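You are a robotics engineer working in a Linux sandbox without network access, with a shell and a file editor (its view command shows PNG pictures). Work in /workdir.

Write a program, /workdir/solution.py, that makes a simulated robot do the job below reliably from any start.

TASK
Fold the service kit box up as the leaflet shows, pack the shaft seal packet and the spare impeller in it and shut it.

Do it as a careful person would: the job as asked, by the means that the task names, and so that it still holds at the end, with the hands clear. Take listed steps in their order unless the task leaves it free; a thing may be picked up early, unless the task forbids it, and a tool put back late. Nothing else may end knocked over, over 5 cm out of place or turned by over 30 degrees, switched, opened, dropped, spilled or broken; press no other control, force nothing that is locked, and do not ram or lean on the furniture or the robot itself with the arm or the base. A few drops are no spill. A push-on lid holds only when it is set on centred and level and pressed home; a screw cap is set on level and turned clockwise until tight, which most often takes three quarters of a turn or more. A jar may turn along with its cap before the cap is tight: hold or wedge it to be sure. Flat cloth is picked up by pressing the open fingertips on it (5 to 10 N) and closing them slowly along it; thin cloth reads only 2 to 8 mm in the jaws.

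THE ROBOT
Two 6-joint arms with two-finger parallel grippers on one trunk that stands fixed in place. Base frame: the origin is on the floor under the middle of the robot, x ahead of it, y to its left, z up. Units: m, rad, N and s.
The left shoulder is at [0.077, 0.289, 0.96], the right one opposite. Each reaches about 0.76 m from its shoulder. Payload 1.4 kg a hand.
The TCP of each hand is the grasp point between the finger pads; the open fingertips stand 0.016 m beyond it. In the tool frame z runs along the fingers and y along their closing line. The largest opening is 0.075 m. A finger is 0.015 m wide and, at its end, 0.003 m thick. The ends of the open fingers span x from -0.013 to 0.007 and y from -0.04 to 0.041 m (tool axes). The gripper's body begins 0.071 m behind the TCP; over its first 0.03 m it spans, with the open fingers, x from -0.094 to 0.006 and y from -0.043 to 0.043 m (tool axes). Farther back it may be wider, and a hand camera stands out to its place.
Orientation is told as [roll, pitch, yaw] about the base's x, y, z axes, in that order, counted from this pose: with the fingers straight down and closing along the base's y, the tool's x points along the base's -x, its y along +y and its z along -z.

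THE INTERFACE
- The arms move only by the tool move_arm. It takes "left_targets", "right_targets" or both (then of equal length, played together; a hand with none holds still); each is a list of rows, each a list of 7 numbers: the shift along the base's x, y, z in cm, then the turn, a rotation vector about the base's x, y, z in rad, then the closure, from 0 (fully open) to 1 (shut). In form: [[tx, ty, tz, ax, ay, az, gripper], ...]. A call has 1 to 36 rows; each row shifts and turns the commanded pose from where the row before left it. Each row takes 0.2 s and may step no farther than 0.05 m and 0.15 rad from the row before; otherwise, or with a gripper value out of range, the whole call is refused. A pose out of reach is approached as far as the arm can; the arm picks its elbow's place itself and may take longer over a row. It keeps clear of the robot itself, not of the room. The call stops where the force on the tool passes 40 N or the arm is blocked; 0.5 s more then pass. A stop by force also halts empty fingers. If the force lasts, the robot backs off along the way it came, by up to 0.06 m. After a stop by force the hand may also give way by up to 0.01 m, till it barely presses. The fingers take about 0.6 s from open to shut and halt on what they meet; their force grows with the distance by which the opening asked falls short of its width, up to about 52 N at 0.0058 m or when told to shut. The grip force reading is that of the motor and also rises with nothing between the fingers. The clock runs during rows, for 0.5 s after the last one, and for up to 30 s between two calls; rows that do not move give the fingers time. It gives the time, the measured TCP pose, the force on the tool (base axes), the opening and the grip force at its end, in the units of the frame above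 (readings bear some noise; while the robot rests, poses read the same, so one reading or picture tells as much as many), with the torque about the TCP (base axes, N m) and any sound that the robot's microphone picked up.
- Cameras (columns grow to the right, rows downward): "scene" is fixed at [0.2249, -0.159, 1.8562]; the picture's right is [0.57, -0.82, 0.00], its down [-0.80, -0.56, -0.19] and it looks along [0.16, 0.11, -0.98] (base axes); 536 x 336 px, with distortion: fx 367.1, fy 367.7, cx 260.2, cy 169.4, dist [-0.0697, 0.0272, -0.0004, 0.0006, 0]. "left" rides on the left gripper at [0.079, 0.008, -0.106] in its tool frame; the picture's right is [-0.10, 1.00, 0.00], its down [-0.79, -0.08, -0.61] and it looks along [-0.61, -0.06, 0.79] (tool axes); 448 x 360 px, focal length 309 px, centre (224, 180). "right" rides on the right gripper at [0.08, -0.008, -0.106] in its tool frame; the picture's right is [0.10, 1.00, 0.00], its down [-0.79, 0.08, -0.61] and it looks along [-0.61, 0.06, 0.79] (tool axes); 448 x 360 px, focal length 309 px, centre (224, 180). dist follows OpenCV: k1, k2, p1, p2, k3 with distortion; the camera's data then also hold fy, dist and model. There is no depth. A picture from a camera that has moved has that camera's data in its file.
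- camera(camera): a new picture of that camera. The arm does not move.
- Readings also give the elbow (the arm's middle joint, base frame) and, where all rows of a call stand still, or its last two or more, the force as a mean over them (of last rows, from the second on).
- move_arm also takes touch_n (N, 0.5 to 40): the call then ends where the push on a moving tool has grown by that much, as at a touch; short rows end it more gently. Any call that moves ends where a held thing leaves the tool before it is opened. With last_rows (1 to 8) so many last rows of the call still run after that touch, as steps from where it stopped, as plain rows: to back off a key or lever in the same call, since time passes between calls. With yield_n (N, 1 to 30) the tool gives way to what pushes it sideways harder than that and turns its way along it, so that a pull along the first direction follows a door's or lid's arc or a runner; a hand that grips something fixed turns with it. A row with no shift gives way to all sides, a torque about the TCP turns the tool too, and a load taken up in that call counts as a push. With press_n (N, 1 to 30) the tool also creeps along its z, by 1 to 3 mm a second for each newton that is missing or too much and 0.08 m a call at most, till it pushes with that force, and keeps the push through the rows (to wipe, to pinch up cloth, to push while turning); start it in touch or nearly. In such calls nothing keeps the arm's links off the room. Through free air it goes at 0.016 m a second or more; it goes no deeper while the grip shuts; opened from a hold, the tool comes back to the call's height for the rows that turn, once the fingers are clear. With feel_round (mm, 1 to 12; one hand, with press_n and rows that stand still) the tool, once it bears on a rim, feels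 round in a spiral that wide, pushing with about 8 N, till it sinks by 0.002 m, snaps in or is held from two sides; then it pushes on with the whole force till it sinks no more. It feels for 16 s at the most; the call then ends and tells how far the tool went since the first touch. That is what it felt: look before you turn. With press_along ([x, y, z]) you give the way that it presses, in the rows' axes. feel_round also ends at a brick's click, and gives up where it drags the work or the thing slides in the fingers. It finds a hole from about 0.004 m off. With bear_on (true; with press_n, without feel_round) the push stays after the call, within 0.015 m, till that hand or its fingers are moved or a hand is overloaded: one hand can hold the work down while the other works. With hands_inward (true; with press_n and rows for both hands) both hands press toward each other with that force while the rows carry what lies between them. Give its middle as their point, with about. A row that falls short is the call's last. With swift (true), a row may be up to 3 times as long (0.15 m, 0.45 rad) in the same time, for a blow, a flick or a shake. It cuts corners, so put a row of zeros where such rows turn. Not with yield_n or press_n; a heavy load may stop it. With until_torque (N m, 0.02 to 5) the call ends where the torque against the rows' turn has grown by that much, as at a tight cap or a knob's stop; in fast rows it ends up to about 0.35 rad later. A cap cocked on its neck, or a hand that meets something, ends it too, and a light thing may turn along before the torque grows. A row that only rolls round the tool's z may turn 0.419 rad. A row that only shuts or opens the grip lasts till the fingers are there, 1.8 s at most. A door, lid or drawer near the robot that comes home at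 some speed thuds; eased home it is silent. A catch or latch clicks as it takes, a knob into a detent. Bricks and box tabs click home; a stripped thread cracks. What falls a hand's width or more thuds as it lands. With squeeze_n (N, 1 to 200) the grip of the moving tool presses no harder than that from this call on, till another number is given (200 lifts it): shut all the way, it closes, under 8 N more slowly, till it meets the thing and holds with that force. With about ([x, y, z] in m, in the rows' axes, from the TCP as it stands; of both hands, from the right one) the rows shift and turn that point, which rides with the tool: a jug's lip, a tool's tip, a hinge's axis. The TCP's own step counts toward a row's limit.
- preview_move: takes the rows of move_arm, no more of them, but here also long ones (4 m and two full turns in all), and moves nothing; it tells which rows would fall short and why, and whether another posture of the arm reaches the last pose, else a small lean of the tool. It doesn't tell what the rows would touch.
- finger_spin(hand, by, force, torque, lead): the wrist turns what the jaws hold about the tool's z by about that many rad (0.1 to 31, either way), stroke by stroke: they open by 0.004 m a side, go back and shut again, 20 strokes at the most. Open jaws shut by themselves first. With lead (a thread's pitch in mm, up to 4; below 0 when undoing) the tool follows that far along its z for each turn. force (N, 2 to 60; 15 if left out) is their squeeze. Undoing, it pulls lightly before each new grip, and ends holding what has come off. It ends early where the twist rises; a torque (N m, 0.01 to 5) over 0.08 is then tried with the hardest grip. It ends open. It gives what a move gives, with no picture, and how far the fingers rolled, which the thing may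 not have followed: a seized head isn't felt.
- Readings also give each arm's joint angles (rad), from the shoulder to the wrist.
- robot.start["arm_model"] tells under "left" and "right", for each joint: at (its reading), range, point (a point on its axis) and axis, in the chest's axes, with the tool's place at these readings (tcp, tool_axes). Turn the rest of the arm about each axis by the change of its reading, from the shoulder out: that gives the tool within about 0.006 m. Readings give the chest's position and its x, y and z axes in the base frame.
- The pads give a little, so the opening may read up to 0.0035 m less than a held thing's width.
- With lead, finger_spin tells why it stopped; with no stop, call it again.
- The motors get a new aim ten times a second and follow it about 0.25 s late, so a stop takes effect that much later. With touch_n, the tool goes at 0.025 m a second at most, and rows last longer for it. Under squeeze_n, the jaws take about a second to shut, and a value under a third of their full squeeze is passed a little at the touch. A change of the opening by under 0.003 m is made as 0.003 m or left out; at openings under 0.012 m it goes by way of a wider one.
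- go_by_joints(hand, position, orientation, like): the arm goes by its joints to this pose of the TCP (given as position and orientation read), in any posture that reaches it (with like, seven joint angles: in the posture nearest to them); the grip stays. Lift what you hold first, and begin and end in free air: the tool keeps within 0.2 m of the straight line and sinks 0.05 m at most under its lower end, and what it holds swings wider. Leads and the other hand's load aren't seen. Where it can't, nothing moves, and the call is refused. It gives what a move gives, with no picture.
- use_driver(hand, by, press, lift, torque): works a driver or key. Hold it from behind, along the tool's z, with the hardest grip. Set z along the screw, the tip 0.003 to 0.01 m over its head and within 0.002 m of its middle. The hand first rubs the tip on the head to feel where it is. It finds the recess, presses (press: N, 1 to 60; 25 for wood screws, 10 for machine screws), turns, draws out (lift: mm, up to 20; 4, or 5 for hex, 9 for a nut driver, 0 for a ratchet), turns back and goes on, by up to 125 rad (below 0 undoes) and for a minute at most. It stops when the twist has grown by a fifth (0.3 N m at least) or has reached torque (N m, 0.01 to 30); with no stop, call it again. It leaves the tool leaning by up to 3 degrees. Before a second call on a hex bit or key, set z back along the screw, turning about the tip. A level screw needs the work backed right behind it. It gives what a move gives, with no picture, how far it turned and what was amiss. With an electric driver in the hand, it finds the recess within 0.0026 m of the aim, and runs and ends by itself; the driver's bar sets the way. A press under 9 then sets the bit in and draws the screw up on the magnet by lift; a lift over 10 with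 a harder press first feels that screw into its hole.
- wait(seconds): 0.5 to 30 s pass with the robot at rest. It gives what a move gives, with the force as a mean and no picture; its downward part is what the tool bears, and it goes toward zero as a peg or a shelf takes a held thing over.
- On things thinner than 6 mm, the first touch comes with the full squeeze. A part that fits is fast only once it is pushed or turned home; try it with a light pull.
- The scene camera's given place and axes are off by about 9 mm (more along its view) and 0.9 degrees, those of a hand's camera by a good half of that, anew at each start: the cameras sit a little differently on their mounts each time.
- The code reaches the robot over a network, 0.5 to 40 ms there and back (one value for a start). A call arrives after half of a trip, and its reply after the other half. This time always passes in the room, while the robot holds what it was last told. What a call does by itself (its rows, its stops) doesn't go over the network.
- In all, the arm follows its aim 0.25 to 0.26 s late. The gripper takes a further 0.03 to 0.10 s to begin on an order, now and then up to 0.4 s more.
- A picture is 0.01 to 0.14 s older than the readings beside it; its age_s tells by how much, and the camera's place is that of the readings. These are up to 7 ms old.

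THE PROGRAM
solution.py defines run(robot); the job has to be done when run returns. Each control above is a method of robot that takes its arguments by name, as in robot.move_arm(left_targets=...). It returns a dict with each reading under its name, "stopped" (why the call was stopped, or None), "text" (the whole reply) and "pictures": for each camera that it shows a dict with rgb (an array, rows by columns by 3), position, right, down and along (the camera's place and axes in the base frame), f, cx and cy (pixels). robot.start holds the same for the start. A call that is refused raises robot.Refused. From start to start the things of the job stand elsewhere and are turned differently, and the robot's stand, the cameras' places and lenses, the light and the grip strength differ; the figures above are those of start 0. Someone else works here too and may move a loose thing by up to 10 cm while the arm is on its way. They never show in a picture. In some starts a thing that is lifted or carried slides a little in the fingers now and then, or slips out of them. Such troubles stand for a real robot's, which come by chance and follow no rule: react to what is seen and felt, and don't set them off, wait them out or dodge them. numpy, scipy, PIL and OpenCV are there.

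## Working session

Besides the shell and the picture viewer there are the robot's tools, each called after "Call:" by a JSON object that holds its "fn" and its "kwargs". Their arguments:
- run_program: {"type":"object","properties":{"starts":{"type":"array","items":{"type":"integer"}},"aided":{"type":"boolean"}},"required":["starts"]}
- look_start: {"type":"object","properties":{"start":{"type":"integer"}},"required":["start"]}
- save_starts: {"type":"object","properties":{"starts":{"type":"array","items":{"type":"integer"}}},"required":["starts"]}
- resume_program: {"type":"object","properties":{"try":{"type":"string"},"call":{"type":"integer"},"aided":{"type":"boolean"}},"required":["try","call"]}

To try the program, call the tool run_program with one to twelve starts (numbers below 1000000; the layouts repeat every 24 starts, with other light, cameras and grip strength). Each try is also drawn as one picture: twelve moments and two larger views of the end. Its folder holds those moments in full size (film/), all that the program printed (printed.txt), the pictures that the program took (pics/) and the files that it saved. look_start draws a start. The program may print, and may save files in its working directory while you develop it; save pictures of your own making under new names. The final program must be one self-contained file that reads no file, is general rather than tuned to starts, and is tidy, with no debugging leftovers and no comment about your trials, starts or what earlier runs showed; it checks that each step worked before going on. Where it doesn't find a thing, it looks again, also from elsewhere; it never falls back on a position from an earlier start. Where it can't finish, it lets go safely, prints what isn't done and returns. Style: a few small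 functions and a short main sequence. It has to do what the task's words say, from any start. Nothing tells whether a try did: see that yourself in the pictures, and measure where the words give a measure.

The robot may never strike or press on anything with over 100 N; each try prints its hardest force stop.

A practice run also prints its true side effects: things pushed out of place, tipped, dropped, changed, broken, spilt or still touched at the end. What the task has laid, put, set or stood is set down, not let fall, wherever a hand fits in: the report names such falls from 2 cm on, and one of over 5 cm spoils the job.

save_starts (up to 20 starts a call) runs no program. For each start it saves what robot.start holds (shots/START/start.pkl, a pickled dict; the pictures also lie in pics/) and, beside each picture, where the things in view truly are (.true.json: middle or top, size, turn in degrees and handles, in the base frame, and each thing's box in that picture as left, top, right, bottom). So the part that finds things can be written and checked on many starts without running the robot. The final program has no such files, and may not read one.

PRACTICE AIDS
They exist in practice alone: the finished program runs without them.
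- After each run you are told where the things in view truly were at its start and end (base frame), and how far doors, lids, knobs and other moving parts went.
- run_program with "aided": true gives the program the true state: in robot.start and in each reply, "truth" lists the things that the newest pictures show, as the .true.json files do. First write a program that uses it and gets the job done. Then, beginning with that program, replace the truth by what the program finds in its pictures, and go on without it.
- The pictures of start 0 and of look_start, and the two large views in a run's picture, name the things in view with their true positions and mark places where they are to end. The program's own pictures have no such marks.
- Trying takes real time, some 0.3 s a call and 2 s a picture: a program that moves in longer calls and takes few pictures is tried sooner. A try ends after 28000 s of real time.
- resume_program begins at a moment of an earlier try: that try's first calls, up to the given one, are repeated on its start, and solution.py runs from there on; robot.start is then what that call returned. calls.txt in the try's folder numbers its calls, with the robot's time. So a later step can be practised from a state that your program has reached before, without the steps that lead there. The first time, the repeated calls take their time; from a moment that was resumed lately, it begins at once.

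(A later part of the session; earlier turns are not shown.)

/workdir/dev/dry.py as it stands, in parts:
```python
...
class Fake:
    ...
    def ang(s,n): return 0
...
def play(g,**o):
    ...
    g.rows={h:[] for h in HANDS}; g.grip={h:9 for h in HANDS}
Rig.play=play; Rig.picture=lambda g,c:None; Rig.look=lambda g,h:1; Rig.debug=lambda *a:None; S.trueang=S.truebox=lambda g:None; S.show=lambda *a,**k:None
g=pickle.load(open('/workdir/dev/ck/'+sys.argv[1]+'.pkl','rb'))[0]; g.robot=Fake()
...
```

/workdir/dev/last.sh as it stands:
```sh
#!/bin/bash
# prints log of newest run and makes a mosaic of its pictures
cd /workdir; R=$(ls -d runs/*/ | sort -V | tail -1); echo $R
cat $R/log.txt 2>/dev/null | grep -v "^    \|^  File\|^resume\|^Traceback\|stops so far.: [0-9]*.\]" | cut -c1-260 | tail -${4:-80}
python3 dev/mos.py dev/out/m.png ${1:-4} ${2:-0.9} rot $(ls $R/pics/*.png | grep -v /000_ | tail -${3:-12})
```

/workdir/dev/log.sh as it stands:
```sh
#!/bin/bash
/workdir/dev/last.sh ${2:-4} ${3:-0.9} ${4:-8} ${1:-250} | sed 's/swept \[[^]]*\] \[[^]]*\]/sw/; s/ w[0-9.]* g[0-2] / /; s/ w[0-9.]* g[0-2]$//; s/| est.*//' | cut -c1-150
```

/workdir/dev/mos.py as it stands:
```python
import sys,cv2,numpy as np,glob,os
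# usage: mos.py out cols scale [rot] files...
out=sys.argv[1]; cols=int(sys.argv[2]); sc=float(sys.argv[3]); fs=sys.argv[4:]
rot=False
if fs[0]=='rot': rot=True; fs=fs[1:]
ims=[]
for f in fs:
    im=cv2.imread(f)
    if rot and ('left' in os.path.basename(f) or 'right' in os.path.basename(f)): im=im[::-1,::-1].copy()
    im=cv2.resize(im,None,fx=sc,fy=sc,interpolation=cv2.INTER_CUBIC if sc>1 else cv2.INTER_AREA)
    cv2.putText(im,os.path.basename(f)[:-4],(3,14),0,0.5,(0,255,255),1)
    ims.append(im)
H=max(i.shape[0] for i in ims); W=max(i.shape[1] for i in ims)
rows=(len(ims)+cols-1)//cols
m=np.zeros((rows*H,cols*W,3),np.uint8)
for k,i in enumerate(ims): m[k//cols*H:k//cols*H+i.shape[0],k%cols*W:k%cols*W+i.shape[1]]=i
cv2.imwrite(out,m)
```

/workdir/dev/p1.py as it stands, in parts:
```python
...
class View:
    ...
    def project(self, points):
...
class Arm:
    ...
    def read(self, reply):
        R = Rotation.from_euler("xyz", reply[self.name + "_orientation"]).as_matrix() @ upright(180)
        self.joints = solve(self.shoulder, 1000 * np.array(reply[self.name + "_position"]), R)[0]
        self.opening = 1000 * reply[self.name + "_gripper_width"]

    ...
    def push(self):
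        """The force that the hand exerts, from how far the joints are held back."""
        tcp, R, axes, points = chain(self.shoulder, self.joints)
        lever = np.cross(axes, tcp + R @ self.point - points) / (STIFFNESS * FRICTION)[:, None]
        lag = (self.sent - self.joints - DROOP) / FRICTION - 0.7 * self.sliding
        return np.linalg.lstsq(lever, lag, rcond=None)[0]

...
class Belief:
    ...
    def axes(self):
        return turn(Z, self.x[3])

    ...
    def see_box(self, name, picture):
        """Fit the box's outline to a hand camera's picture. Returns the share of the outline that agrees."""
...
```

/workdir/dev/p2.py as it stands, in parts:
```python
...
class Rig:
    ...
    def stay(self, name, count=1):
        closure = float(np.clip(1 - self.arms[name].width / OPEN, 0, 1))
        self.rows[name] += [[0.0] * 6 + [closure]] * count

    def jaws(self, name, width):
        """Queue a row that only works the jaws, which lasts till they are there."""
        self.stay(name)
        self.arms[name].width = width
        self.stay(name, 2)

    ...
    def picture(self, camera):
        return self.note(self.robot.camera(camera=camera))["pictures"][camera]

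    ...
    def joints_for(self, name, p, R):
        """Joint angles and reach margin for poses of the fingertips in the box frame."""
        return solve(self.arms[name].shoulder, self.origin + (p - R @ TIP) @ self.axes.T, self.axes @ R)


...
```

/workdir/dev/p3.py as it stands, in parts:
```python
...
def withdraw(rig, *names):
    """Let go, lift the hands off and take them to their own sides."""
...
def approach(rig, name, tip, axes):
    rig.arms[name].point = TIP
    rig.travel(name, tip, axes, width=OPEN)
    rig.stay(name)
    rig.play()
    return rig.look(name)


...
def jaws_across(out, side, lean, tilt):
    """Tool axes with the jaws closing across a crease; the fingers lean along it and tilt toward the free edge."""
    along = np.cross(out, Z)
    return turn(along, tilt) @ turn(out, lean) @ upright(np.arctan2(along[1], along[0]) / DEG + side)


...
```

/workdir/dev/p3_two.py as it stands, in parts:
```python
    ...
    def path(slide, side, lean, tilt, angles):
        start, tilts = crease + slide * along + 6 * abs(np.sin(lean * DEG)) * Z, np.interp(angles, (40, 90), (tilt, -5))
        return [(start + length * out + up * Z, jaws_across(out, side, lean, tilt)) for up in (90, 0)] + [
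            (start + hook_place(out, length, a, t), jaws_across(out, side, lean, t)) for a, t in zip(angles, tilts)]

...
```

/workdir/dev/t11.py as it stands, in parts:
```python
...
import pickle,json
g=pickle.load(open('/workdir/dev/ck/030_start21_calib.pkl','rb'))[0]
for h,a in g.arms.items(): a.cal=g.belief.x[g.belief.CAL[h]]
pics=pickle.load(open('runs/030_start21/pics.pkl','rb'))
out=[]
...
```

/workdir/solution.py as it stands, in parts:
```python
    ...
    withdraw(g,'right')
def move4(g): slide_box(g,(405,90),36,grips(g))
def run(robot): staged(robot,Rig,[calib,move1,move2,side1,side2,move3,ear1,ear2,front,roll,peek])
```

View /workdir/dev/out/m.png

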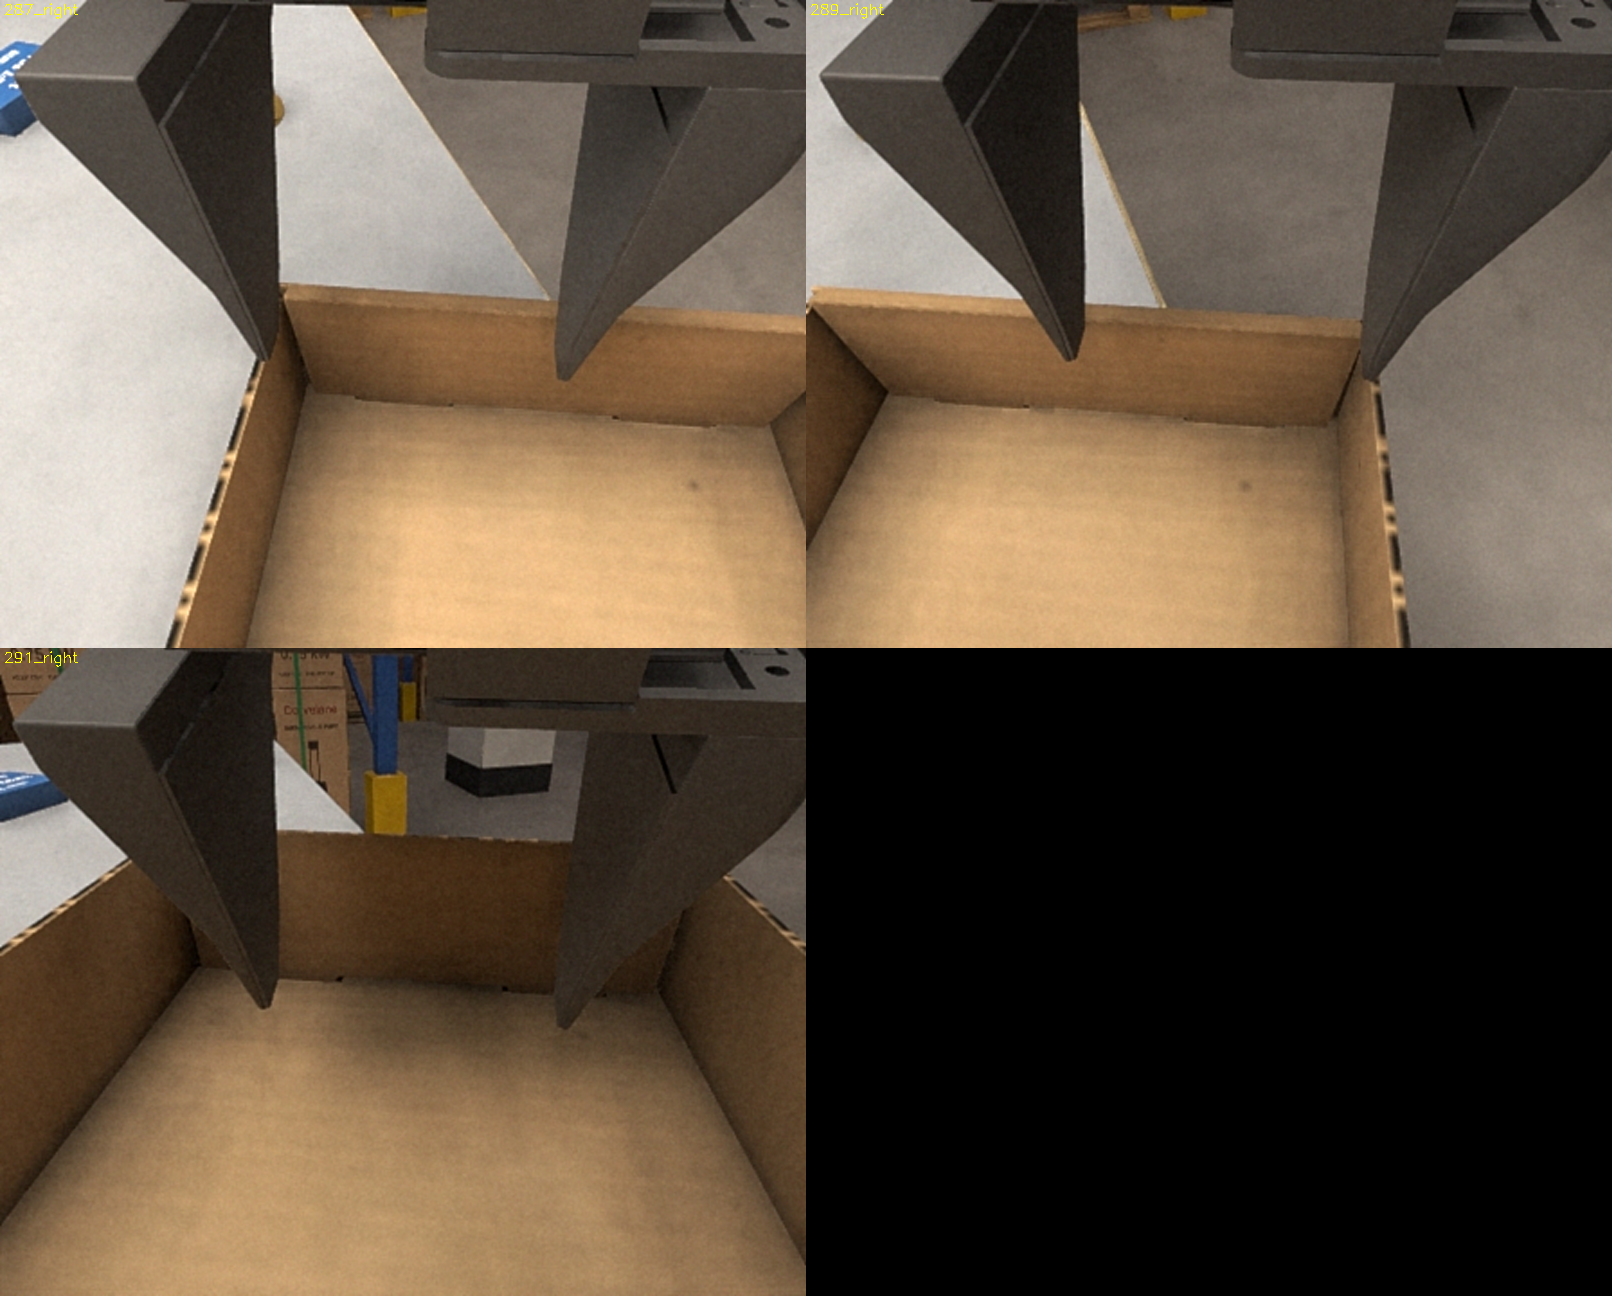

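```bash
cd /workdir; cat > /tmp/edit.py <<'E'
s=open('/workdir/solution.py').read()
s=s.replace("def move4","""def fine(g,tag,h):
    g.picture(h); a=[g.robot.ang(n) for n in ('front','top','inner')]; c=np.cumsum(a)*DEG; L=vec(53,6.9,53.4)
    print(g.robot.n,tag,a,'tip y %.2f z %.2f'%(-76.6-L@np.cos(c),1.5+L@np.sin(c)),'w%.1f g%.0f'%(g.arms[h].opening,g.grip[h]),g.at(h)[0],g.push(h))
def repinch(g):
    h='right'; R=jaws_across(-Y,0,0,0)
    if g.joints_for(h,vec(0,-73,10),R)[1]<g.joints_for(h,vec(0,-73,10),jaws_across(-Y,180,0,0))[1]: R=jaws_across(-Y,180,0,0)
    approach(g,h,vec(0,-73,90),R); g.to(h,vec(0,-73,65),width=30); g.to(h,vec(0,-73,10)); g.play(); fine(g,'down',h)
    for sq in (6,10,15,22,30,45,22,15,10,6,3):
        g.jaws(h,0); g.stay(h,5); g.play(squeeze_n=sq); fine(g,f'sq{sq}',h)
    withdraw(g,h); fine(g,'end','right')
def move4""")
s=s.replace("front,roll,peek])","front,roll,repinch])")
open('/workdir/solution.py','w').write(s)
E
python3 /tmp/edit.py; sed -i 's/S.trueang=S.truebox=lambda g:None;/S.trueang=S.truebox=S.fine=lambda *g:None;/' dev/dry.py; python3 dev/dry.py 080_start21_roll repinch; rm dev/ck/082*
```

```text
== repinch 0.0
```

Call:
{"fn": "resume_program", "kwargs": {"try": "080_start21", "call": 235, "aided": true}}

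```text
start 21: the program ran to its end; ended at 491 s after 30 calls; force stops 0; side effects: none; picture: runs/083_start21/film.png
truly, at the start (base frame, m): service kit box middle [0.501, 0.055, 0.741], turned 19.0 degrees; shaft seal packet middle [0.767, -0.179, 0.749], turned -83.0 degrees; service kit box inside top [0.5, 0.056, 0.743], turned 19.0 degrees; spare impeller middle [0.632, -0.221, 0.748], turned -42.0 degrees; service kit box lid flap middle [0.407, 0.334, 0.741], turned to 0.0 degrees (shut 90.0, open 0.0); service kit box left front ear middle [0.426, -0.079, 0.741], turned to -0.0 degrees (shut 90.0, open 0.0); service kit box lid middle [0.436, 0.245, 0.741], turned to 0.0 degrees (shut 90.0, open 0.0); service kit box left side middle [0.393, 0.018, 0.741], turned to -0.0 degrees (shut 90.0, open 0.0); service kit box left lid wing middle [0.339, 0.216, 0.741], turned to 0.0 degrees (shut 90.0, open 0.0); service kit box right lid wing middle [0.532, 0.281, 0.741], turned to 0.0 degrees (shut 90.0, open 0.0); service kit box inner wall middle [0.552, -0.1, 0.741], turned to -0.0 degrees (shut 90.0, open 0.0); service kit box wall top middle [0.543, -0.072, 0.741], turned to -0.0 degrees (shut 90.0, open 0.0); service kit box front wall middle [0.534, -0.043, 0.741], turned to -0.0 degrees (shut 90.0, open 0.0); service kit box left back ear middle [0.361, 0.116, 0.741], turned to 0.0 degrees (shut 90.0, open 0.0); service kit box back wall middle [0.468, 0.152, 0.741], turned to -0.0 degrees (shut 90.0, open 0.0); service kit box right back ear middle [0.575, 0.188, 0.741], turned to 0.0 degrees (shut 90.0, open 0.0)
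truly, at the end (base frame, m): service kit box middle [0.397, -0.055, 0.741], turned 19.0 degrees; shaft seal packet middle [0.767, -0.179, 0.749], turned -83.0 degrees; service kit box inside top [0.396, -0.053, 0.743], turned 19.0 degrees; spare impeller middle [0.632, -0.221, 0.748], turned -42.0 degrees; service kit box lid flap middle [0.299, 0.223, 0.742], turned to 0.7 degrees (shut 90.0, open 0.0); service kit box left front ear middle [0.368, -0.144, 0.768], turned to 87.8 degrees (shut 90.0, open 0.0); service kit box wall top middle [0.433, -0.156, 0.787], turned to 54.5 degrees (shut 90.0, open 0.0); service kit box inner wall middle [0.424, -0.131, 0.794], turned to 64.1 degrees (shut 90.0, open 0.0); service kit box front wall middle [0.428, -0.142, 0.763], turned to 52.2 degrees (shut 90.0, open 0.0); service kit box lid middle [0.33, 0.135, 0.742], turned to -0.0 degrees (shut 90.0, open 0.0); service kit box right lid wing middle [0.425, 0.172, 0.742], turned to 0.5 degrees (shut 90.0, open 0.0); service kit box left side middle [0.315, -0.083, 0.768], turned to 90.0 degrees (shut 90.0, open 0.0); service kit box left lid wing middle [0.232, 0.104, 0.742], turned to 0.4 degrees (shut 90.0, open 0.0); service kit box right back ear middle [0.462, 0.072, 0.768], turned to -35.1 degrees (shut 90.0, open 0.0); service kit box back wall middle [0.362, 0.043, 0.742], turned to 0.0 degrees (shut 90.0, open 0.0); service kit box left back ear middle [0.268, 0.004, 0.768], turned to -31.8 degrees (shut 90.0, open 0.0)
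truly, parts that move: service kit box lid flap turns from 90 (shut) to 0 (open) degrees: 0 at the start, 0 to 0.7 on the way, 0.7 at the end; service kit box left front ear turns from 90 (shut) to 0 (open) degrees: -0 at the start, -0 to 87.8 on the way, 87.8 at the end; service kit box lid turns from 90 (shut) to 0 (open) degrees: 0 at the start, -0.2 to 0 on the way, -0 at the end; service kit box left side turns from 90 (shut) to 0 (open) degrees: -0 at the start, -0 to 90.1 on the way, 90 at the end; service kit box left lid wing turns from 90 (shut) to 0 (open) degrees: 0 at the start, 0 to 0.4 on the way, 0.4 at the end; service kit box right lid wing turns from 90 (shut) to 0 (open) degrees: 0 at the start, 0 to 0.5 on the way, 0.5 at the end; service kit box inner wall turns from 90 (shut) to 0 (open) degrees: -0 at the start, -0 to 110.7 on the way, 64.1 at the end; service kit box wall top turns from 90 (shut) to 0 (open) degrees: -0 at the start, -0 to 69.9 on the way, 54.5 at the end
```

```bash
cd /workdir; dev/log.sh 60 2 1.8 3
```

```text
runs/083_start21/
239 down [89.8, 69.6, 108.7] tip y -68.56 z 3.56 [ -0.3 -73.3   8.5] [-0.1 -0.1  0.3]
241 sq6 [90.0, 69.3, 110.7] tip y -70.15 z 3.54 [ -2.1 -73.4   6.5] [ 0.1 -0.1  0.7]
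243 sq10 [90.0, 69.4, 110.7] tip y -70.23 z 3.53 [ -2.1 -73.4   6.5] [ 0.1 -0.1  0.7]
245 sq15 [90.0, 69.4, 110.7] tip y -70.23 z 3.53 [ -2.  -73.6   6.5] [ 0.1 -0.   0.6]
247 sq22 [90.0, 69.4, 110.7] tip y -70.23 z 3.53 [ -2.  -73.3   6.5] [ 0.1 -0.1  0.7]
249 sq30 [90.0, 69.4, 110.7] tip y -70.23 z 3.53 [ -1.9 -73.7   6.5] [ 0.1 -0.   0.6]
251 sq45 [90.0, 69.4, 110.7] tip y -70.23 z 3.53 [ -1.9 -73.4   6.5] [ 0.1 -0.1  0.6]
253 sq22 [90.0, 69.4, 110.6] tip y -70.14 z 3.53 [ -1.8 -73.6   6.5] [ 0.1 -0.   0.5]
255 sq15 [90.0, 69.5, 110.6] tip y -70.23 z 3.52 [ -1.9 -73.3   6.5] [ 0.1 -0.1  0.6]
257 sq10 [90.0, 69.5, 110.5] tip y -70.14 z 3.52 [ -1.8 -73.6   6.5] [ 0.1 -0.   0.5]
259 sq6 [90.0, 69.7, 110.3] tip y -70.13 z 3.49 [ -1.8 -73.3   6.5] [ 0.1 -0.1  0.5]
261 sq3 [90.0, 69.9, 110.1] tip y -70.12 z 3.47 [ -1.8 -73.3   6.5] [ 0.1 -0.1  0.5]
264 end [52.2, 54.5, 64.1] tip y -54.39 z 58.52 [-183.  -237.6  186.8] [ 0.5 -0.  -2.1]
265 == repinch box[397 -55 741] 19 t0 fe-=88 s-=90 in=64 tp=54 fr=52 be-=-32 be+=-35 s+=90 fe+=90 
```

```bash
cd /workdir; cat > /tmp/z.py <<'E'
import cv2,numpy as np
a=cv2.imread('runs/082_start21/pics/291_right.png')[::-1,::-1]
b=cv2.imread('runs/082_start21/pics/287_right.png')[::-1,::-1]
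def z(im,x0,x1,y0,y1,s):
    c=im[y0:y1,x0:x1].astype(float); c=(c-c.min())/(c.max()-c.min())*255
    return cv2.resize(c.astype(np.uint8),None,fx=s,fy=s,interpolation=cv2.INTER_CUBIC)
cv2.imwrite('dev/out/z.png',np.vstack([z(a,150,310,165,210,9),z(b,160,320,200,245,9),z(b,288,448,210,255,9)]))
import pickle
for p in pickle.load(open('runs/080_start21/pics.pkl','rb')): print(p['n'],[p['T'][n]['now'] for n in ('front','top','inner','side+','side-','front ear+','front ear-')])
E
python3 /tmp/z.py
```

```text
197 [48.2, 1.4, 1.4, 88.6, 89.4, 87.4, 87.8]
200 [48.2, 1.3, 1.4, 88.6, 89.4, 87.4, 87.8]
224 [89.7, 96.5, 62.3, 90.1, 90.1, 89.6, 89.6]
226 [88.9, 91.3, 70.6, 90.1, 90.1, 89.6, 89.6]
228 [90.4, 68.6, 109.9, 90.1, 90.1, 90.0, 90.0]
230 [90.3, 70.5, 109.6, 90.1, 90.1, 89.8, 89.8]
234 [89.8, 69.6, 108.7, 90.1, 90.1, 89.6, 89.6]
```

View /workdir/dev/out/z.png

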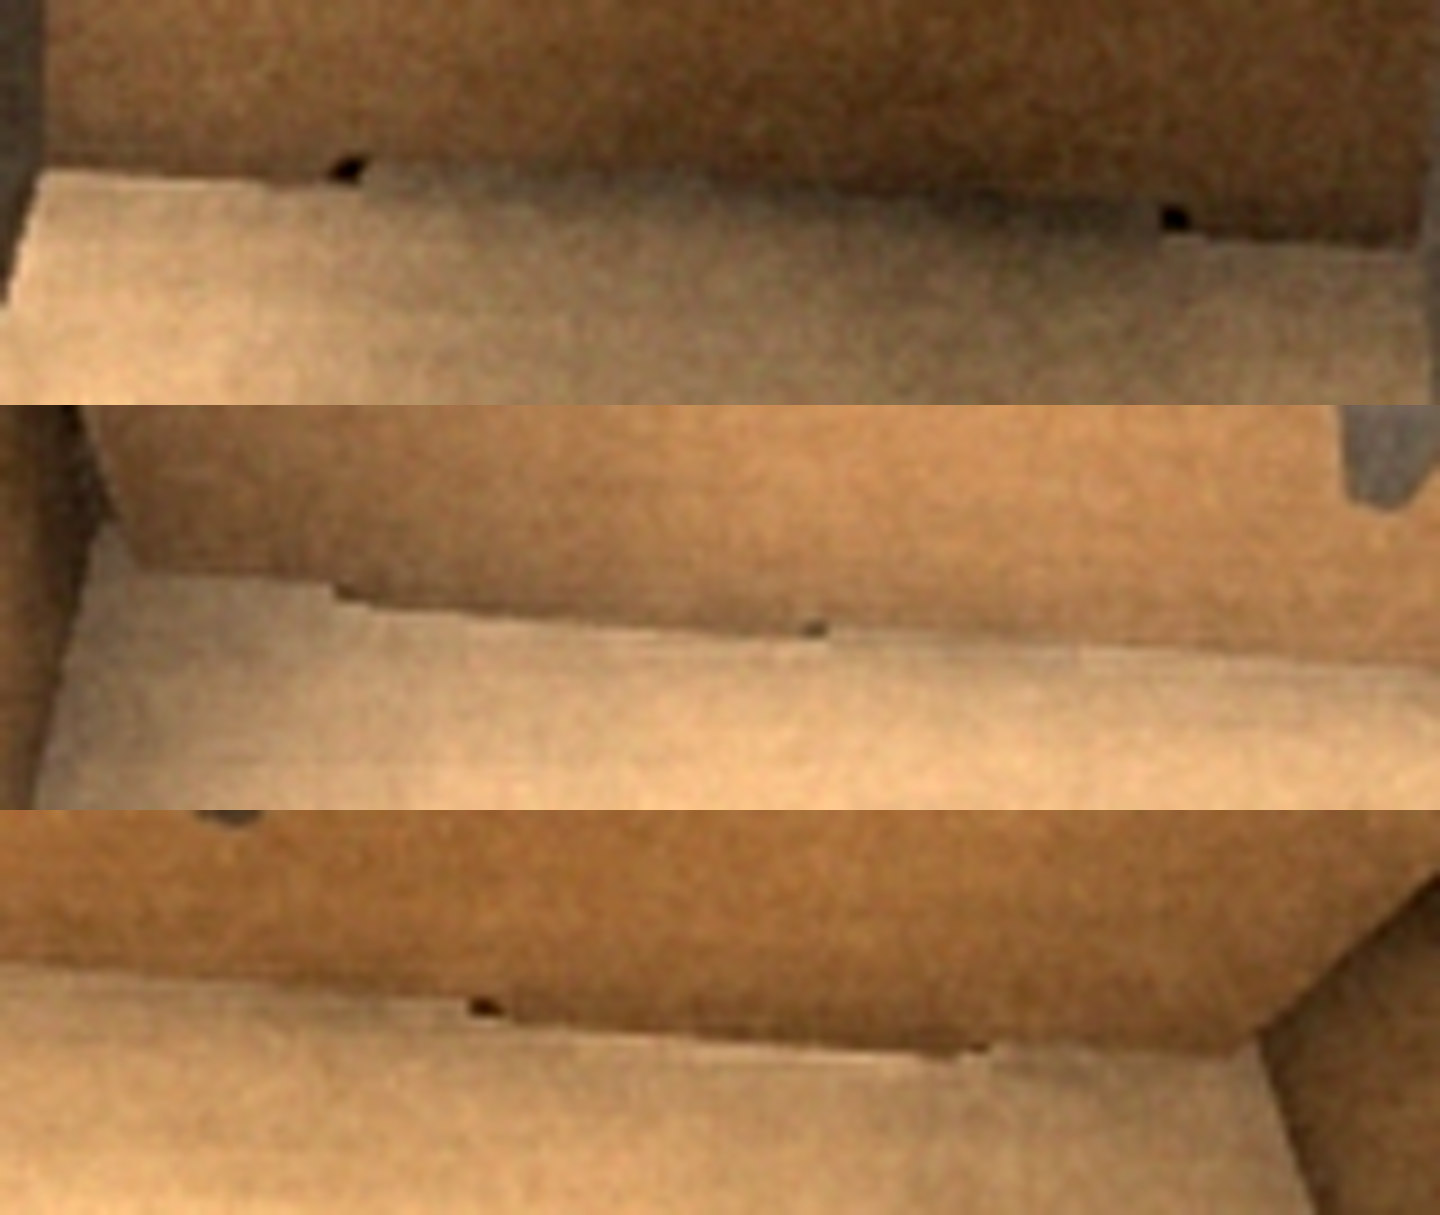

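```bash
cd /workdir; cat > /tmp/z.py <<'E'
import json,glob,numpy as np,collections
D=collections.defaultdict(list)
for f in glob.glob('shots/*/pics/*.true.json'):
    t=json.load(open(f)); t=t if isinstance(t,list) else t['things']
    T={x['name'].replace('service kit box ',''):x for x in t}
    if 'service kit box' not in T: continue
    b=T['service kit box']; c=np.array(b['centre'])*1000
    for n,x in T.items():
        if 'pivot' in x:
            a=np.array(x['axis']); y=np.radians(b['yaw']); R=np.array([[np.cos(y),-np.sin(y),0],[np.sin(y),np.cos(y),0],[0,0,1]])
            for k in ('pivot','centre'): D[n,k].append((np.array(x[k])*1000-c)@R)
            for h in x.get('handles',[]): D[n,'handle'].append((np.array(h)*1000-c)@R)
for k in sorted(D):
    if 'left' not in k[0]: print(k,len(D[k]),np.mean(D[k],0).round(2))
E
python3 /tmp/z.py; cat dev/rect.py; ls dev/out
```

```text
('back wall', 'centre') 144 [ -0.17 103.36   0.  ]
('back wall', 'pivot') 144 [-0.25 76.59  0.  ]
('front wall', 'centre') 132 [   0.3  -103.04    0.  ]
('front wall', 'pivot') 132 [  0.11 -76.72   0.  ]
('inner wall', 'centre') 60 [ 9.000e-02 -1.625e+02  0.000e+00]
('inner wall', 'handle') 60 [ 1.4000e-01 -1.8079e+02  0.0000e+00]
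('inner wall', 'pivot') 60 [-1.3000e-01 -1.3642e+02  0.0000e+00]
('lid', 'centre') 144 [ -0.37 201.43   0.  ]
('lid', 'pivot') 144 [ -0.38 129.64   0.  ]
('lid flap', 'centre') 84 [ -0.52 294.72   0.  ]
('lid flap', 'handle') 84 [ -0.74 309.68   0.  ]
('lid flap', 'pivot') 84 [ -0.53 272.96   0.  ]
('right back ear', 'centre') 141 [112.81 102.86   0.  ]
('right back ear', 'handle') 141 [108.6  125.31   0.  ]
('right back ear', 'pivot') 141 [113.69  73.41   0.  ]
('right front ear', 'centre') 45 [ 113.24 -102.44    0.  ]
('right front ear', 'handle') 45 [ 109.21 -125.05    0.  ]
('right front ear', 'pivot') 45 [113.87 -72.73   0.  ]
('right lid wing', 'centre') 126 [102.04 204.62   0.  ]
('right lid wing', 'handle') 126 [118.42 217.37   0.  ]
('right lid wing', 'pivot') 126 [ 81.7  201.76   0.  ]
('right side', 'centre') 126 [113.28   0.36   0.  ]
('right side', 'pivot') 126 [86.42  0.37  0.  ]
('wall top', 'centre') 126 [   0.14 -133.07    0.  ]
('wall top', 'pivot') 126 [   0.27 -129.65    0.  ]
import pickle,json,glob,numpy as np,cv2
def project(pic,P):
    d=P-pic['position']; x=d@pic['right']; y=d@pic['down']; z=d@pic['along']
    z=np.where(z>1e-3,z,1e-3)
    x=x/z;y=y/z
    if 'dist' in pic:
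        k1,k2,p1,p2,k3=pic['dist']; r2=x*x+y*y; f=1+k1*r2+k2*r2*r2+k3*r2**3
        x,y=x*f+2*p1*x*y+p2*(r2+2*x*x), y*f+p1*(r2+2*y*y)+2*p2*x*y
    return np.stack([pic['f']*x+pic['cx'],pic.get('fy',pic['f'])*y+pic['cy']],-1)
if __name__=='__main__':
    ims=[]
    res=0.004
    X,Y=np.meshgrid(np.arange(1.0,-0.1,-res),np.arange(0.75,-0.45,-res),indexing='ij')
    P=np.stack([X,Y,0*X+0.741],-1)
    for s in range(24):
        pic=pickle.load(open(f'shots/{s}/start.pkl','rb'))['pictures']['scene']
        uv=project(pic,P).astype(np.float32)
        im=cv2.remap(pic['rgb'],uv[...,0],uv[...,1],cv2.INTER_LINEAR)
        px=lambda x,y:(int((0.75-y)/res),int((1.0-x)/res))
        for y in(0.3,-0.3):
            cv2.circle(im,px(0.06,y),4,(255,0,0),-1); cv2.circle(im,px(0.06,y),int(0.534/res),(255,0,0),1)
        cv2.drawMarker(im,px(0.35,0),(0,255,0),0,8)
        cv2.putText(im,str(s),(5,20),0,0.7,(255,255,0),2)
        ims.append(im)
    cv2.imwrite('dev/out/m.png',np.vstack([np.hstack(ims[i*6:i*6+6]) for i in range(4)])[...,::-1])
a.png
a.txt
b.txt
c.txt
m.png
n.png
z.png
```

```bash
cd /workdir; ls runs/030_start21/pics | head -30; python3 dev/mos.py dev/out/m.png 4 0.9 rot $(ls runs/030_start21/pics/*.png | grep -v 000_ | head -12)
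```

```text
000_left.json
000_left.png
000_right.json
000_right.png
000_scene.json
000_scene.png
004_left.json
004_left.png
006_left.json
006_left.png
009_left.json
009_left.png
011_left.json
011_left.png
013_left.json
013_left.png
017_right.json
017_right.png
020_right.json
020_right.png
022_right.json
022_right.png
024_right.json
024_right.png
027_right.json
027_right.png
036_right.json
036_right.png
037_left.json
037_left.png
```

View /workdir/dev/out/m.png

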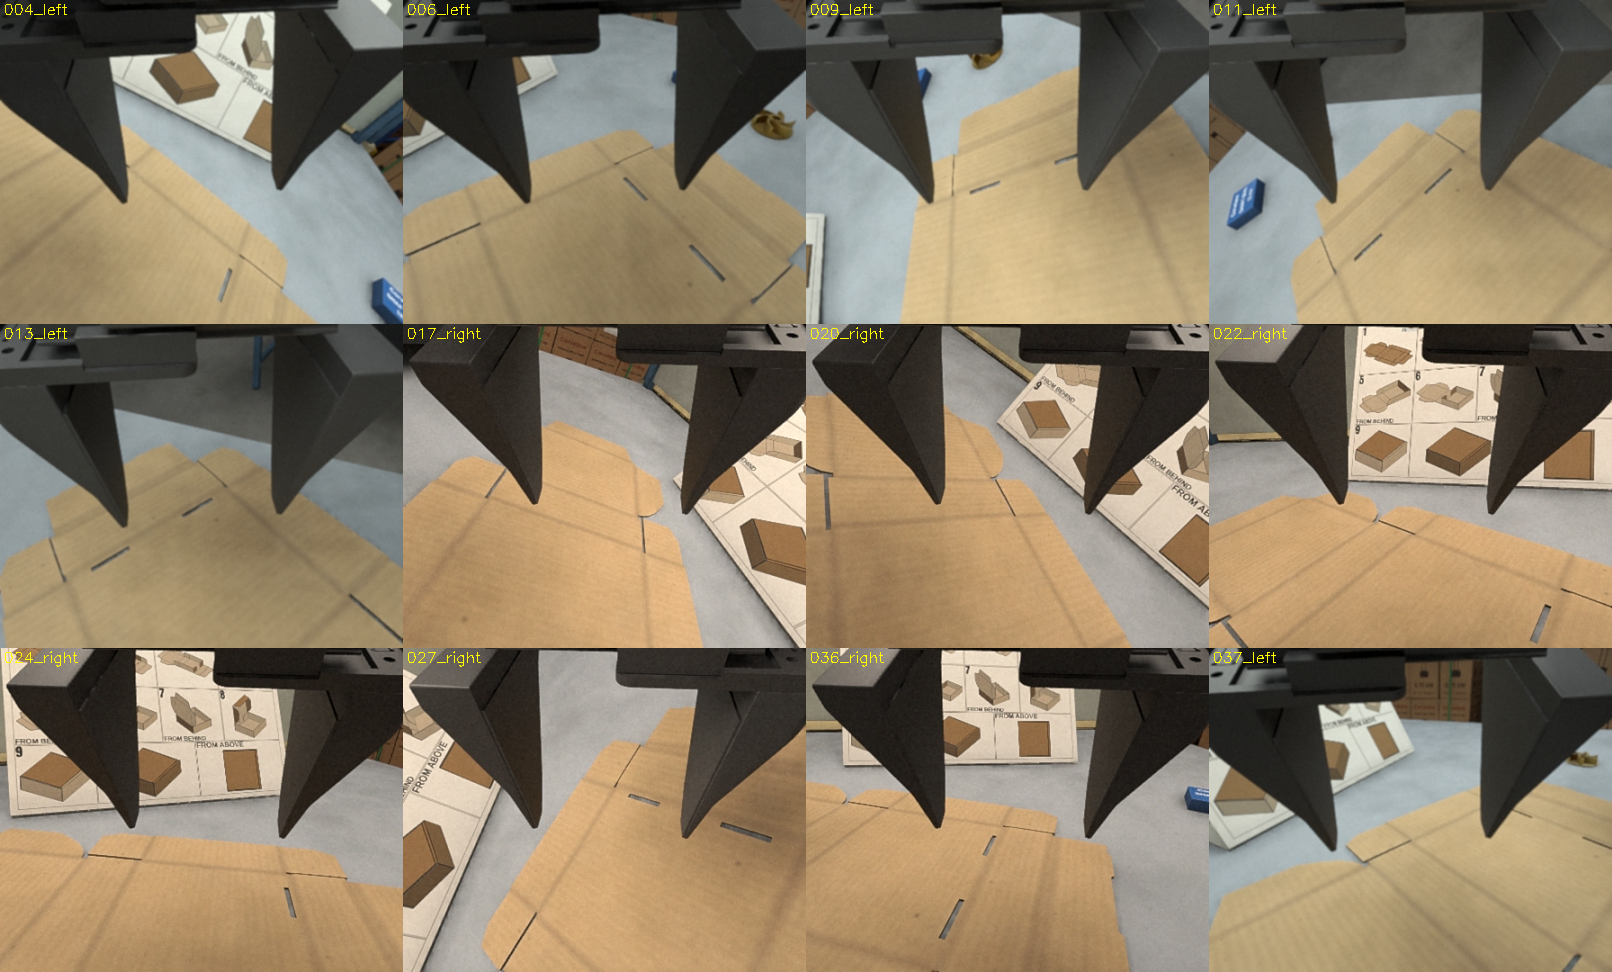

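```bash
cd /workdir; cat > /tmp/z.py <<'E'
import sys; sys.path.insert(0,'dev')
from p3 import *
import pickle
P=pickle.load(open('runs/030_start21/pics.pkl','rb'))
ims=[]
for p in P[:10]:
    g=pickle.load(open('dev/ck/030_start21_calib.pkl','rb'))[0]
    for h,a in g.arms.items(): a.cal=g.belief.x[g.belief.CAL[h]]; a.read(p['r'])
    b=g.belief
    if not b.see_box(p['cam'],p['pic']): continue
    v=b.last_fit[0]
    xs,ys=np.meshgrid(np.arange(-95,95,0.125),np.arange(-60,-85,-0.125))
    uv=v.project(b.origin+np.stack([xs,ys,0*xs+3],-1)@b.axes.T).astype(np.float32)
    im=cv2.remap(p['pic']['rgb'],uv[...,0],uv[...,1],cv2.INTER_CUBIC)
    for y in (-68.2,-71.2,-76.6): im[int((-60-y)*8),::6]=(255,0,0)
    e=(v.position-b.origin)@b.axes
    cv2.putText(im,f"{p['n']} {e.round()}",(600,20),0,0.6,(255,255,255),1)
    if p['n'] in (4,6,8,10,19,21) or 1: ims.append(im)
print(len(ims))
cv2.imwrite('dev/out/z.png',np.vstack([ims[i] for i in (1,2,3,4,7,9)])[...,::-1])
E
python3 /tmp/z.py
```

```text
10
```

View /workdir/dev/out/z.png

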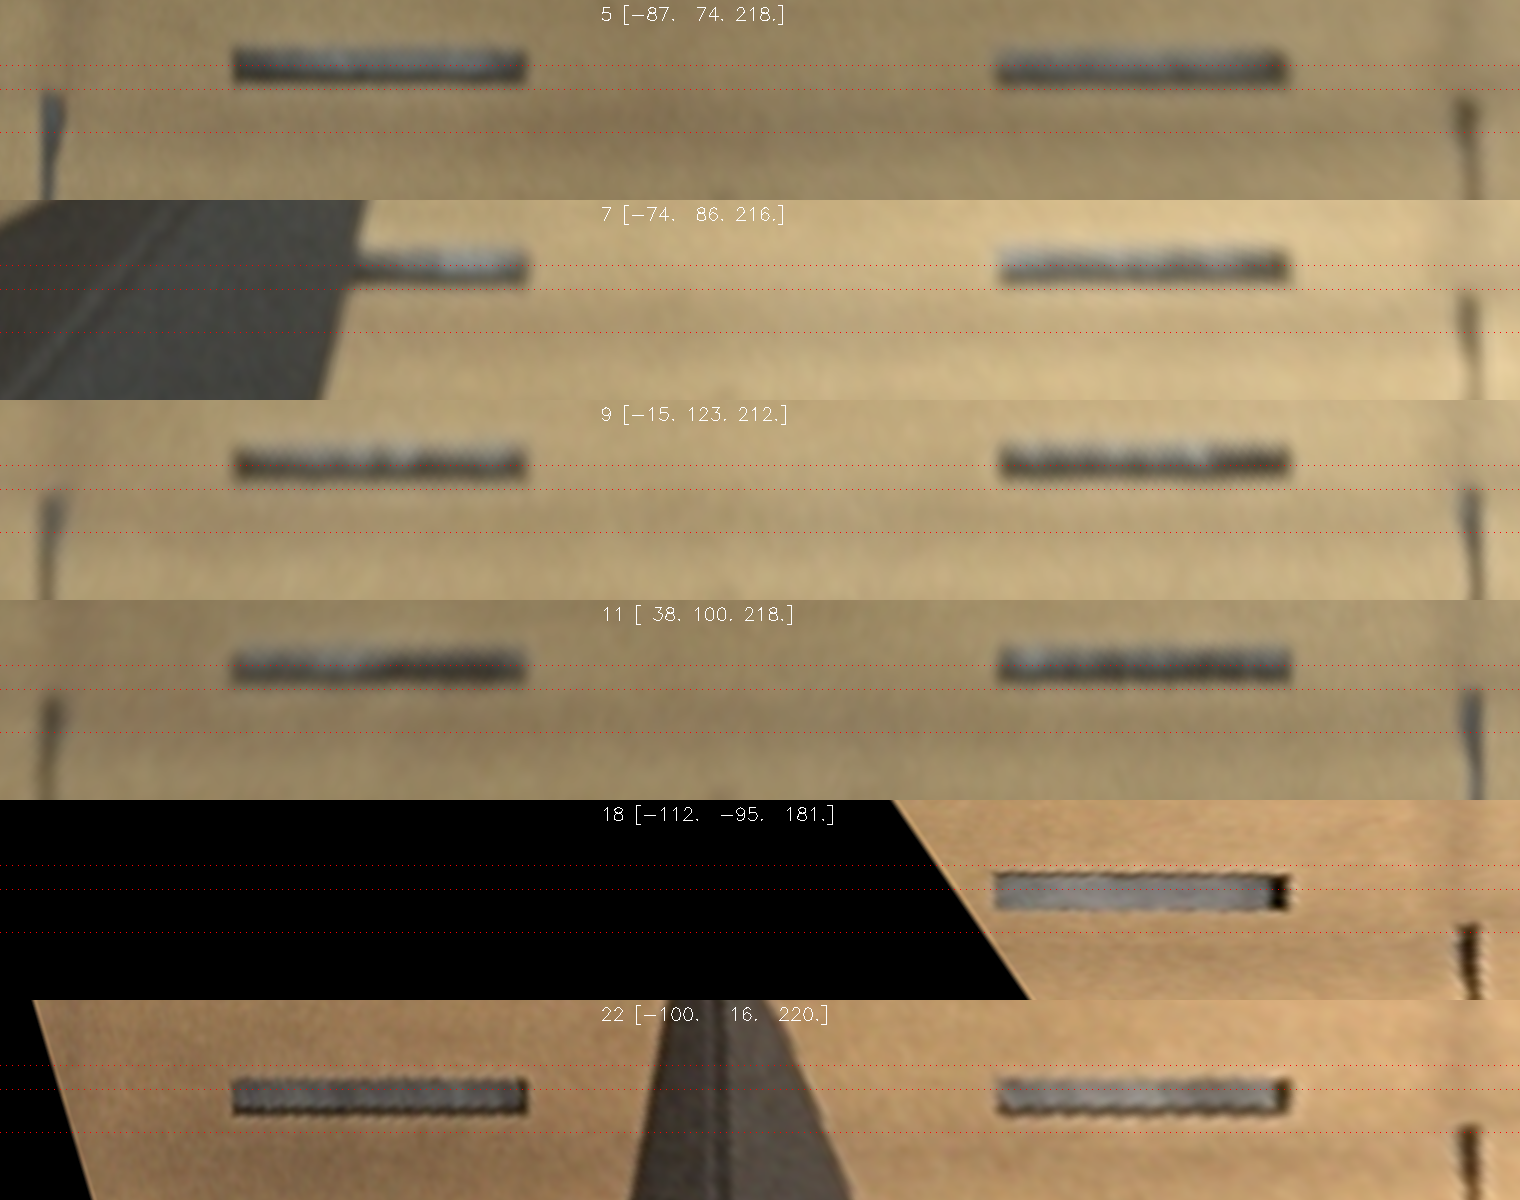

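```bash
cd /workdir; cut -c1-120 runs/083_start21/log.txt | head -5; cat > /tmp/edit.py <<'E'
s=open('/workdir/solution.py').read()
a=s.index("    approach(g,h,vec(0,-73,90),R)"); b=s.index("def move4")
s=s[:a]+"""    approach(g,h,vec(0,-73,90),R); g.to(h,vec(0,-73,65),width=30); g.to(h,vec(0,-73,26)); g.play(); fine(g,'down',h)
    g.jaws(h,0); g.stay(h,5); g.play(squeeze_n=7); fine(g,'sq',h)
    for f in (4,8,12,16,20):
        g.to(h,g.at(h)[0],force=-f*Z); g.stay(h,3); g.play(); fine(g,f'push{f}',h)
    g.to(h,g.at(h)[0],force=0*Z); g.jaws(h,30); g.play(squeeze_n=30); fine(g,'open',h)
    withdraw(g,h); fine(g,'end','right')
"""+s[b:]
s=s.replace("'w%.1f g%.0f'%(g.arms[h].opening,g.grip[h])","'W%.1f G%.0f'%(g.arms[h].opening,g.robot.last[h+'_grasp_force'])")
open('/workdir/solution.py','w').write(s)
E
python3 /tmp/edit.py; python3 dev/dry.py 080_start21_roll repinch; rm dev/ck/083*
```

```text
resume (np.float64(0.0004999999999999449), '/workdir/dev/ck/080_start21_roll.key')
239 down [89.8, 69.6, 108.7] tip y -68.56 z 3.56 w29.6 g0 [ -0.3 -73.3   8.5] [-0.1 -0.1  0.3]
241 sq6 [90.0, 69.3, 110.7] tip y -70.15 z 3.54 w9.1 g0 [ -2.1 -73.4   6.5] [ 0.1 -0.1  0.7]
243 sq10 [90.0, 69.4, 110.7] tip y -70.23 z 3.53 w9.1 g0 [ -2.1 -73.4   6.5] [ 0.1 -0.1  0.7]
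245 sq15 [90.0, 69.4, 110.7] tip y -70.23 z 3.53 w8.8 g0 [ -2.  -73.6   6.5] [ 0.1 -0.   0.6]
== repinch 0.0
```

Call:
{"fn": "resume_program", "kwargs": {"try": "080_start21", "call": 235, "aided": true}}

```text
start 21: the program ran to its end; ended at 478 s after 21 calls; force stops 0; side effects: none; picture: runs/084_start21/film.png
truly, at the start (base frame, m): service kit box middle [0.501, 0.055, 0.741], turned 19.0 degrees; shaft seal packet middle [0.767, -0.179, 0.749], turned -83.0 degrees; service kit box inside top [0.5, 0.056, 0.743], turned 19.0 degrees; spare impeller middle [0.632, -0.221, 0.748], turned -42.0 degrees; service kit box lid flap middle [0.407, 0.334, 0.741], turned to 0.0 degrees (shut 90.0, open 0.0); service kit box left front ear middle [0.426, -0.079, 0.741], turned to -0.0 degrees (shut 90.0, open 0.0); service kit box lid middle [0.436, 0.245, 0.741], turned to 0.0 degrees (shut 90.0, open 0.0); service kit box left side middle [0.393, 0.018, 0.741], turned to -0.0 degrees (shut 90.0, open 0.0); service kit box left lid wing middle [0.339, 0.216, 0.741], turned to 0.0 degrees (shut 90.0, open 0.0); service kit box right lid wing middle [0.532, 0.281, 0.741], turned to 0.0 degrees (shut 90.0, open 0.0); service kit box inner wall middle [0.552, -0.1, 0.741], turned to -0.0 degrees (shut 90.0, open 0.0); service kit box wall top middle [0.543, -0.072, 0.741], turned to -0.0 degrees (shut 90.0, open 0.0); service kit box front wall middle [0.534, -0.043, 0.741], turned to -0.0 degrees (shut 90.0, open 0.0); service kit box left back ear middle [0.361, 0.116, 0.741], turned to 0.0 degrees (shut 90.0, open 0.0); service kit box back wall middle [0.468, 0.152, 0.741], turned to -0.0 degrees (shut 90.0, open 0.0); service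 kit box right back ear middle [0.575, 0.188, 0.741], turned to 0.0 degrees (shut 90.0, open 0.0)
truly, at the end (base frame, m): service kit box middle [0.391, -0.036, 0.742], turned 20.0 degrees; shaft seal packet middle [0.767, -0.179, 0.749], turned -83.0 degrees; service kit box inside top [0.391, -0.035, 0.743], turned 20.0 degrees; spare impeller middle [0.632, -0.221, 0.748], turned -42.0 degrees; service kit box lid flap middle [0.291, 0.241, 0.742], turned to 0.2 degrees (shut 90.0, open 0.0); service kit box left front ear middle [0.362, -0.125, 0.768], turned to 89.6 degrees (shut 90.0, open 0.0); service kit box lid middle [0.323, 0.153, 0.741], turned to 0.0 degrees (shut 90.0, open 0.0); service kit box right lid wing middle [0.418, 0.191, 0.742], turned to 0.4 degrees (shut 90.0, open 0.0); service kit box wall top middle [0.416, -0.105, 0.795], turned to 79.9 degrees (shut 90.0, open 0.0); service kit box front wall middle [0.417, -0.108, 0.768], turned to 89.6 degrees (shut 90.0, open 0.0); service kit box inner wall middle [0.415, -0.102, 0.77], turned to 99.2 degrees (shut 90.0, open 0.0); service kit box left lid wing middle [0.225, 0.121, 0.742], turned to 0.3 degrees (shut 90.0, open 0.0); service kit box left side middle [0.31, -0.066, 0.768], turned to 90.0 degrees (shut 90.0, open 0.0); service kit box right back ear middle [0.455, 0.09, 0.768], turned to -35.1 degrees (shut 90.0, open 0.0); service kit box back wall middle [0.356, 0.061, 0.742], turned to -0.0 degrees (shut 90.0, open 0.0); service kit box left back ear middle [0.262, 0.021, 0.768], turned to -31.9 degrees (shut 90.0, open 0.0)
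truly, parts that move: service kit box lid flap turns from 90 (shut) to 0 (open) degrees: 0 at the start, 0 to 0.2 on the way, 0.2 at the end; service kit box left front ear turns from 90 (shut) to 0 (open) degrees: -0 at the start, -0 to 89.6 on the way, 89.6 at the end; service kit box lid turns from 90 (shut) to 0 (open) degrees: 0 at the start, -0.2 to 0 on the way, 0 at the end; service kit box left side turns from 90 (shut) to 0 (open) degrees: -0 at the start, -0 to 90.1 on the way, 90 at the end; service kit box left lid wing turns from 90 (shut) to 0 (open) degrees: 0 at the start, 0 to 0.3 on the way, 0.3 at the end; service kit box right lid wing turns from 90 (shut) to 0 (open) degrees: 0 at the start, 0 to 0.5 on the way, 0.4 at the end; service kit box inner wall turns from 90 (shut) to 0 (open) degrees: -0 at the start, -0 to 110.2 on the way, 99.2 at the end; service kit box wall top turns from 90 (shut) to 0 (open) degrees: -0 at the start, -0 to 80.1 on the way, 79.9 at the end
```

```bash
cd /workdir; dev/log.sh 60 2 1.8 3
```

```text
runs/084_start21/
239 down [89.8, 69.6, 108.7] tip y -68.56 z 3.56 W29.6 G0 [ -0.4 -73.3  25.4] [ 0.1  0.  -1. ]
241 sq [90.0, 69.8, 110.2] tip y -70.12 z 3.48 W8.8 G21 [ -1.2 -73.5  23.1] [ 0.  -0.   0.5]
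243 push4 [90.0, 69.8, 110.2] tip y -70.12 z 3.48 W8.8 G21 [ -1.  -73.9  22.5] [ 0.1  0.1 -5.1]
245 push8 [90.0, 69.9, 110.2] tip y -70.21 z 3.47 W8.8 G21 [ -1.  -74.6  21.8] [ 0.1  0.2 -8.8]
247 push12 [90.0, 70.5, 109.6] tip y -70.19 z 3.40 W8.8 G21 [ -1.1 -74.8  20.9] [  0.2   0.1 -12.7]
249 push16 [90.0, 72.6, 107.5] tip y -70.11 z 3.16 W8.8 G21 [ -1.4 -74.7  20.1] [  0.2   0.1 -16.6]
   ! 250 ['heard: click, click']
251 push20 [90.0, 80.1, 100.3] tip y -70.18 z 2.29 W9.0 G21 [ -1.2 -75.   18.9] [  0.2   0.2 -20.6]
253 open [89.6, 79.9, 99.2] tip y -68.97 z 2.37 W29.6 G0 [ -0.4 -74.9  20.3] [-0.  -0.1 -1.5]
255 end [89.6, 79.9, 99.2] tip y -68.97 z 2.37 W74.7 G0 [-182.3 -236.9  186.3] [ 0.2 -0.2 -1.3]
256 == repinch box[391 -36 742] 20 t0 fe-=90 s-=90 in=99 tp=80 fr=90 be-=-32 be+=-35 s+=90 fe+=90 
```

```bash
cd /workdir; cut -c1-80 runs/083_start21/log.txt | sed -n 3,14p; python3 - <<'E'
import pickle
for p in pickle.load(open('/workdir/runs/083_start21/pics.pkl','rb')): print(p['n'],p['r']['right_grasp_force'],p['r']['right_gripper_width'])
E
```

```text
241 sq6 [90.0, 69.3, 110.7] tip y -70.15 z 3.54 w9.1 g0 [ -2.1 -73.4   6.5] [ 0.
243 sq10 [90.0, 69.4, 110.7] tip y -70.23 z 3.53 w9.1 g0 [ -2.1 -73.4   6.5] [ 0
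245 sq15 [90.0, 69.4, 110.7] tip y -70.23 z 3.53 w8.8 g0 [ -2.  -73.6   6.5] [ 0
247 sq22 [90.0, 69.4, 110.7] tip y -70.23 z 3.53 w8.8 g0 [ -2.  -73.3   6.5] [ 0
249 sq30 [90.0, 69.4, 110.7] tip y -70.23 z 3.53 w8.7 g0 [ -1.9 -73.7   6.5] [ 0
251 sq45 [90.0, 69.4, 110.7] tip y -70.23 z 3.53 w8.3 g0 [ -1.9 -73.4   6.5] [ 0
253 sq22 [90.0, 69.4, 110.6] tip y -70.14 z 3.53 w8.7 g0 [ -1.8 -73.6   6.5] [ 0
255 sq15 [90.0, 69.5, 110.6] tip y -70.23 z 3.52 w8.8 g0 [ -1.9 -73.3   6.5] [ 0
257 sq10 [90.0, 69.5, 110.5] tip y -70.14 z 3.52 w9.0 g0 [ -1.8 -73.6   6.5] [ 0
259 sq6 [90.0, 69.7, 110.3] tip y -70.13 z 3.49 w9.2 g0 [ -1.8 -73.3   6.5] [ 0.
261 sq3 [90.0, 69.9, 110.1] tip y -70.12 z 3.47 w9.2 g0 [ -1.8 -73.3   6.5] [ 0.
264 end [52.2, 54.5, 64.1] tip y -54.39 z 58.52 w74.6 g0 [-183.  -237.6  186.8] 
237 0.0 0.0746
239 0.0 0.0296
241 10.2 0.0091
243 9.8 0.0091
245 16.6 0.0088
247 22.4 0.0088
249 29.3 0.0087
251 59.4 0.0083
253 25.3 0.0087
255 18.9 0.0088
257 12.9 0.009
259 7.0 0.0092
261 7.1 0.0092
264 0.1 0.0746
```

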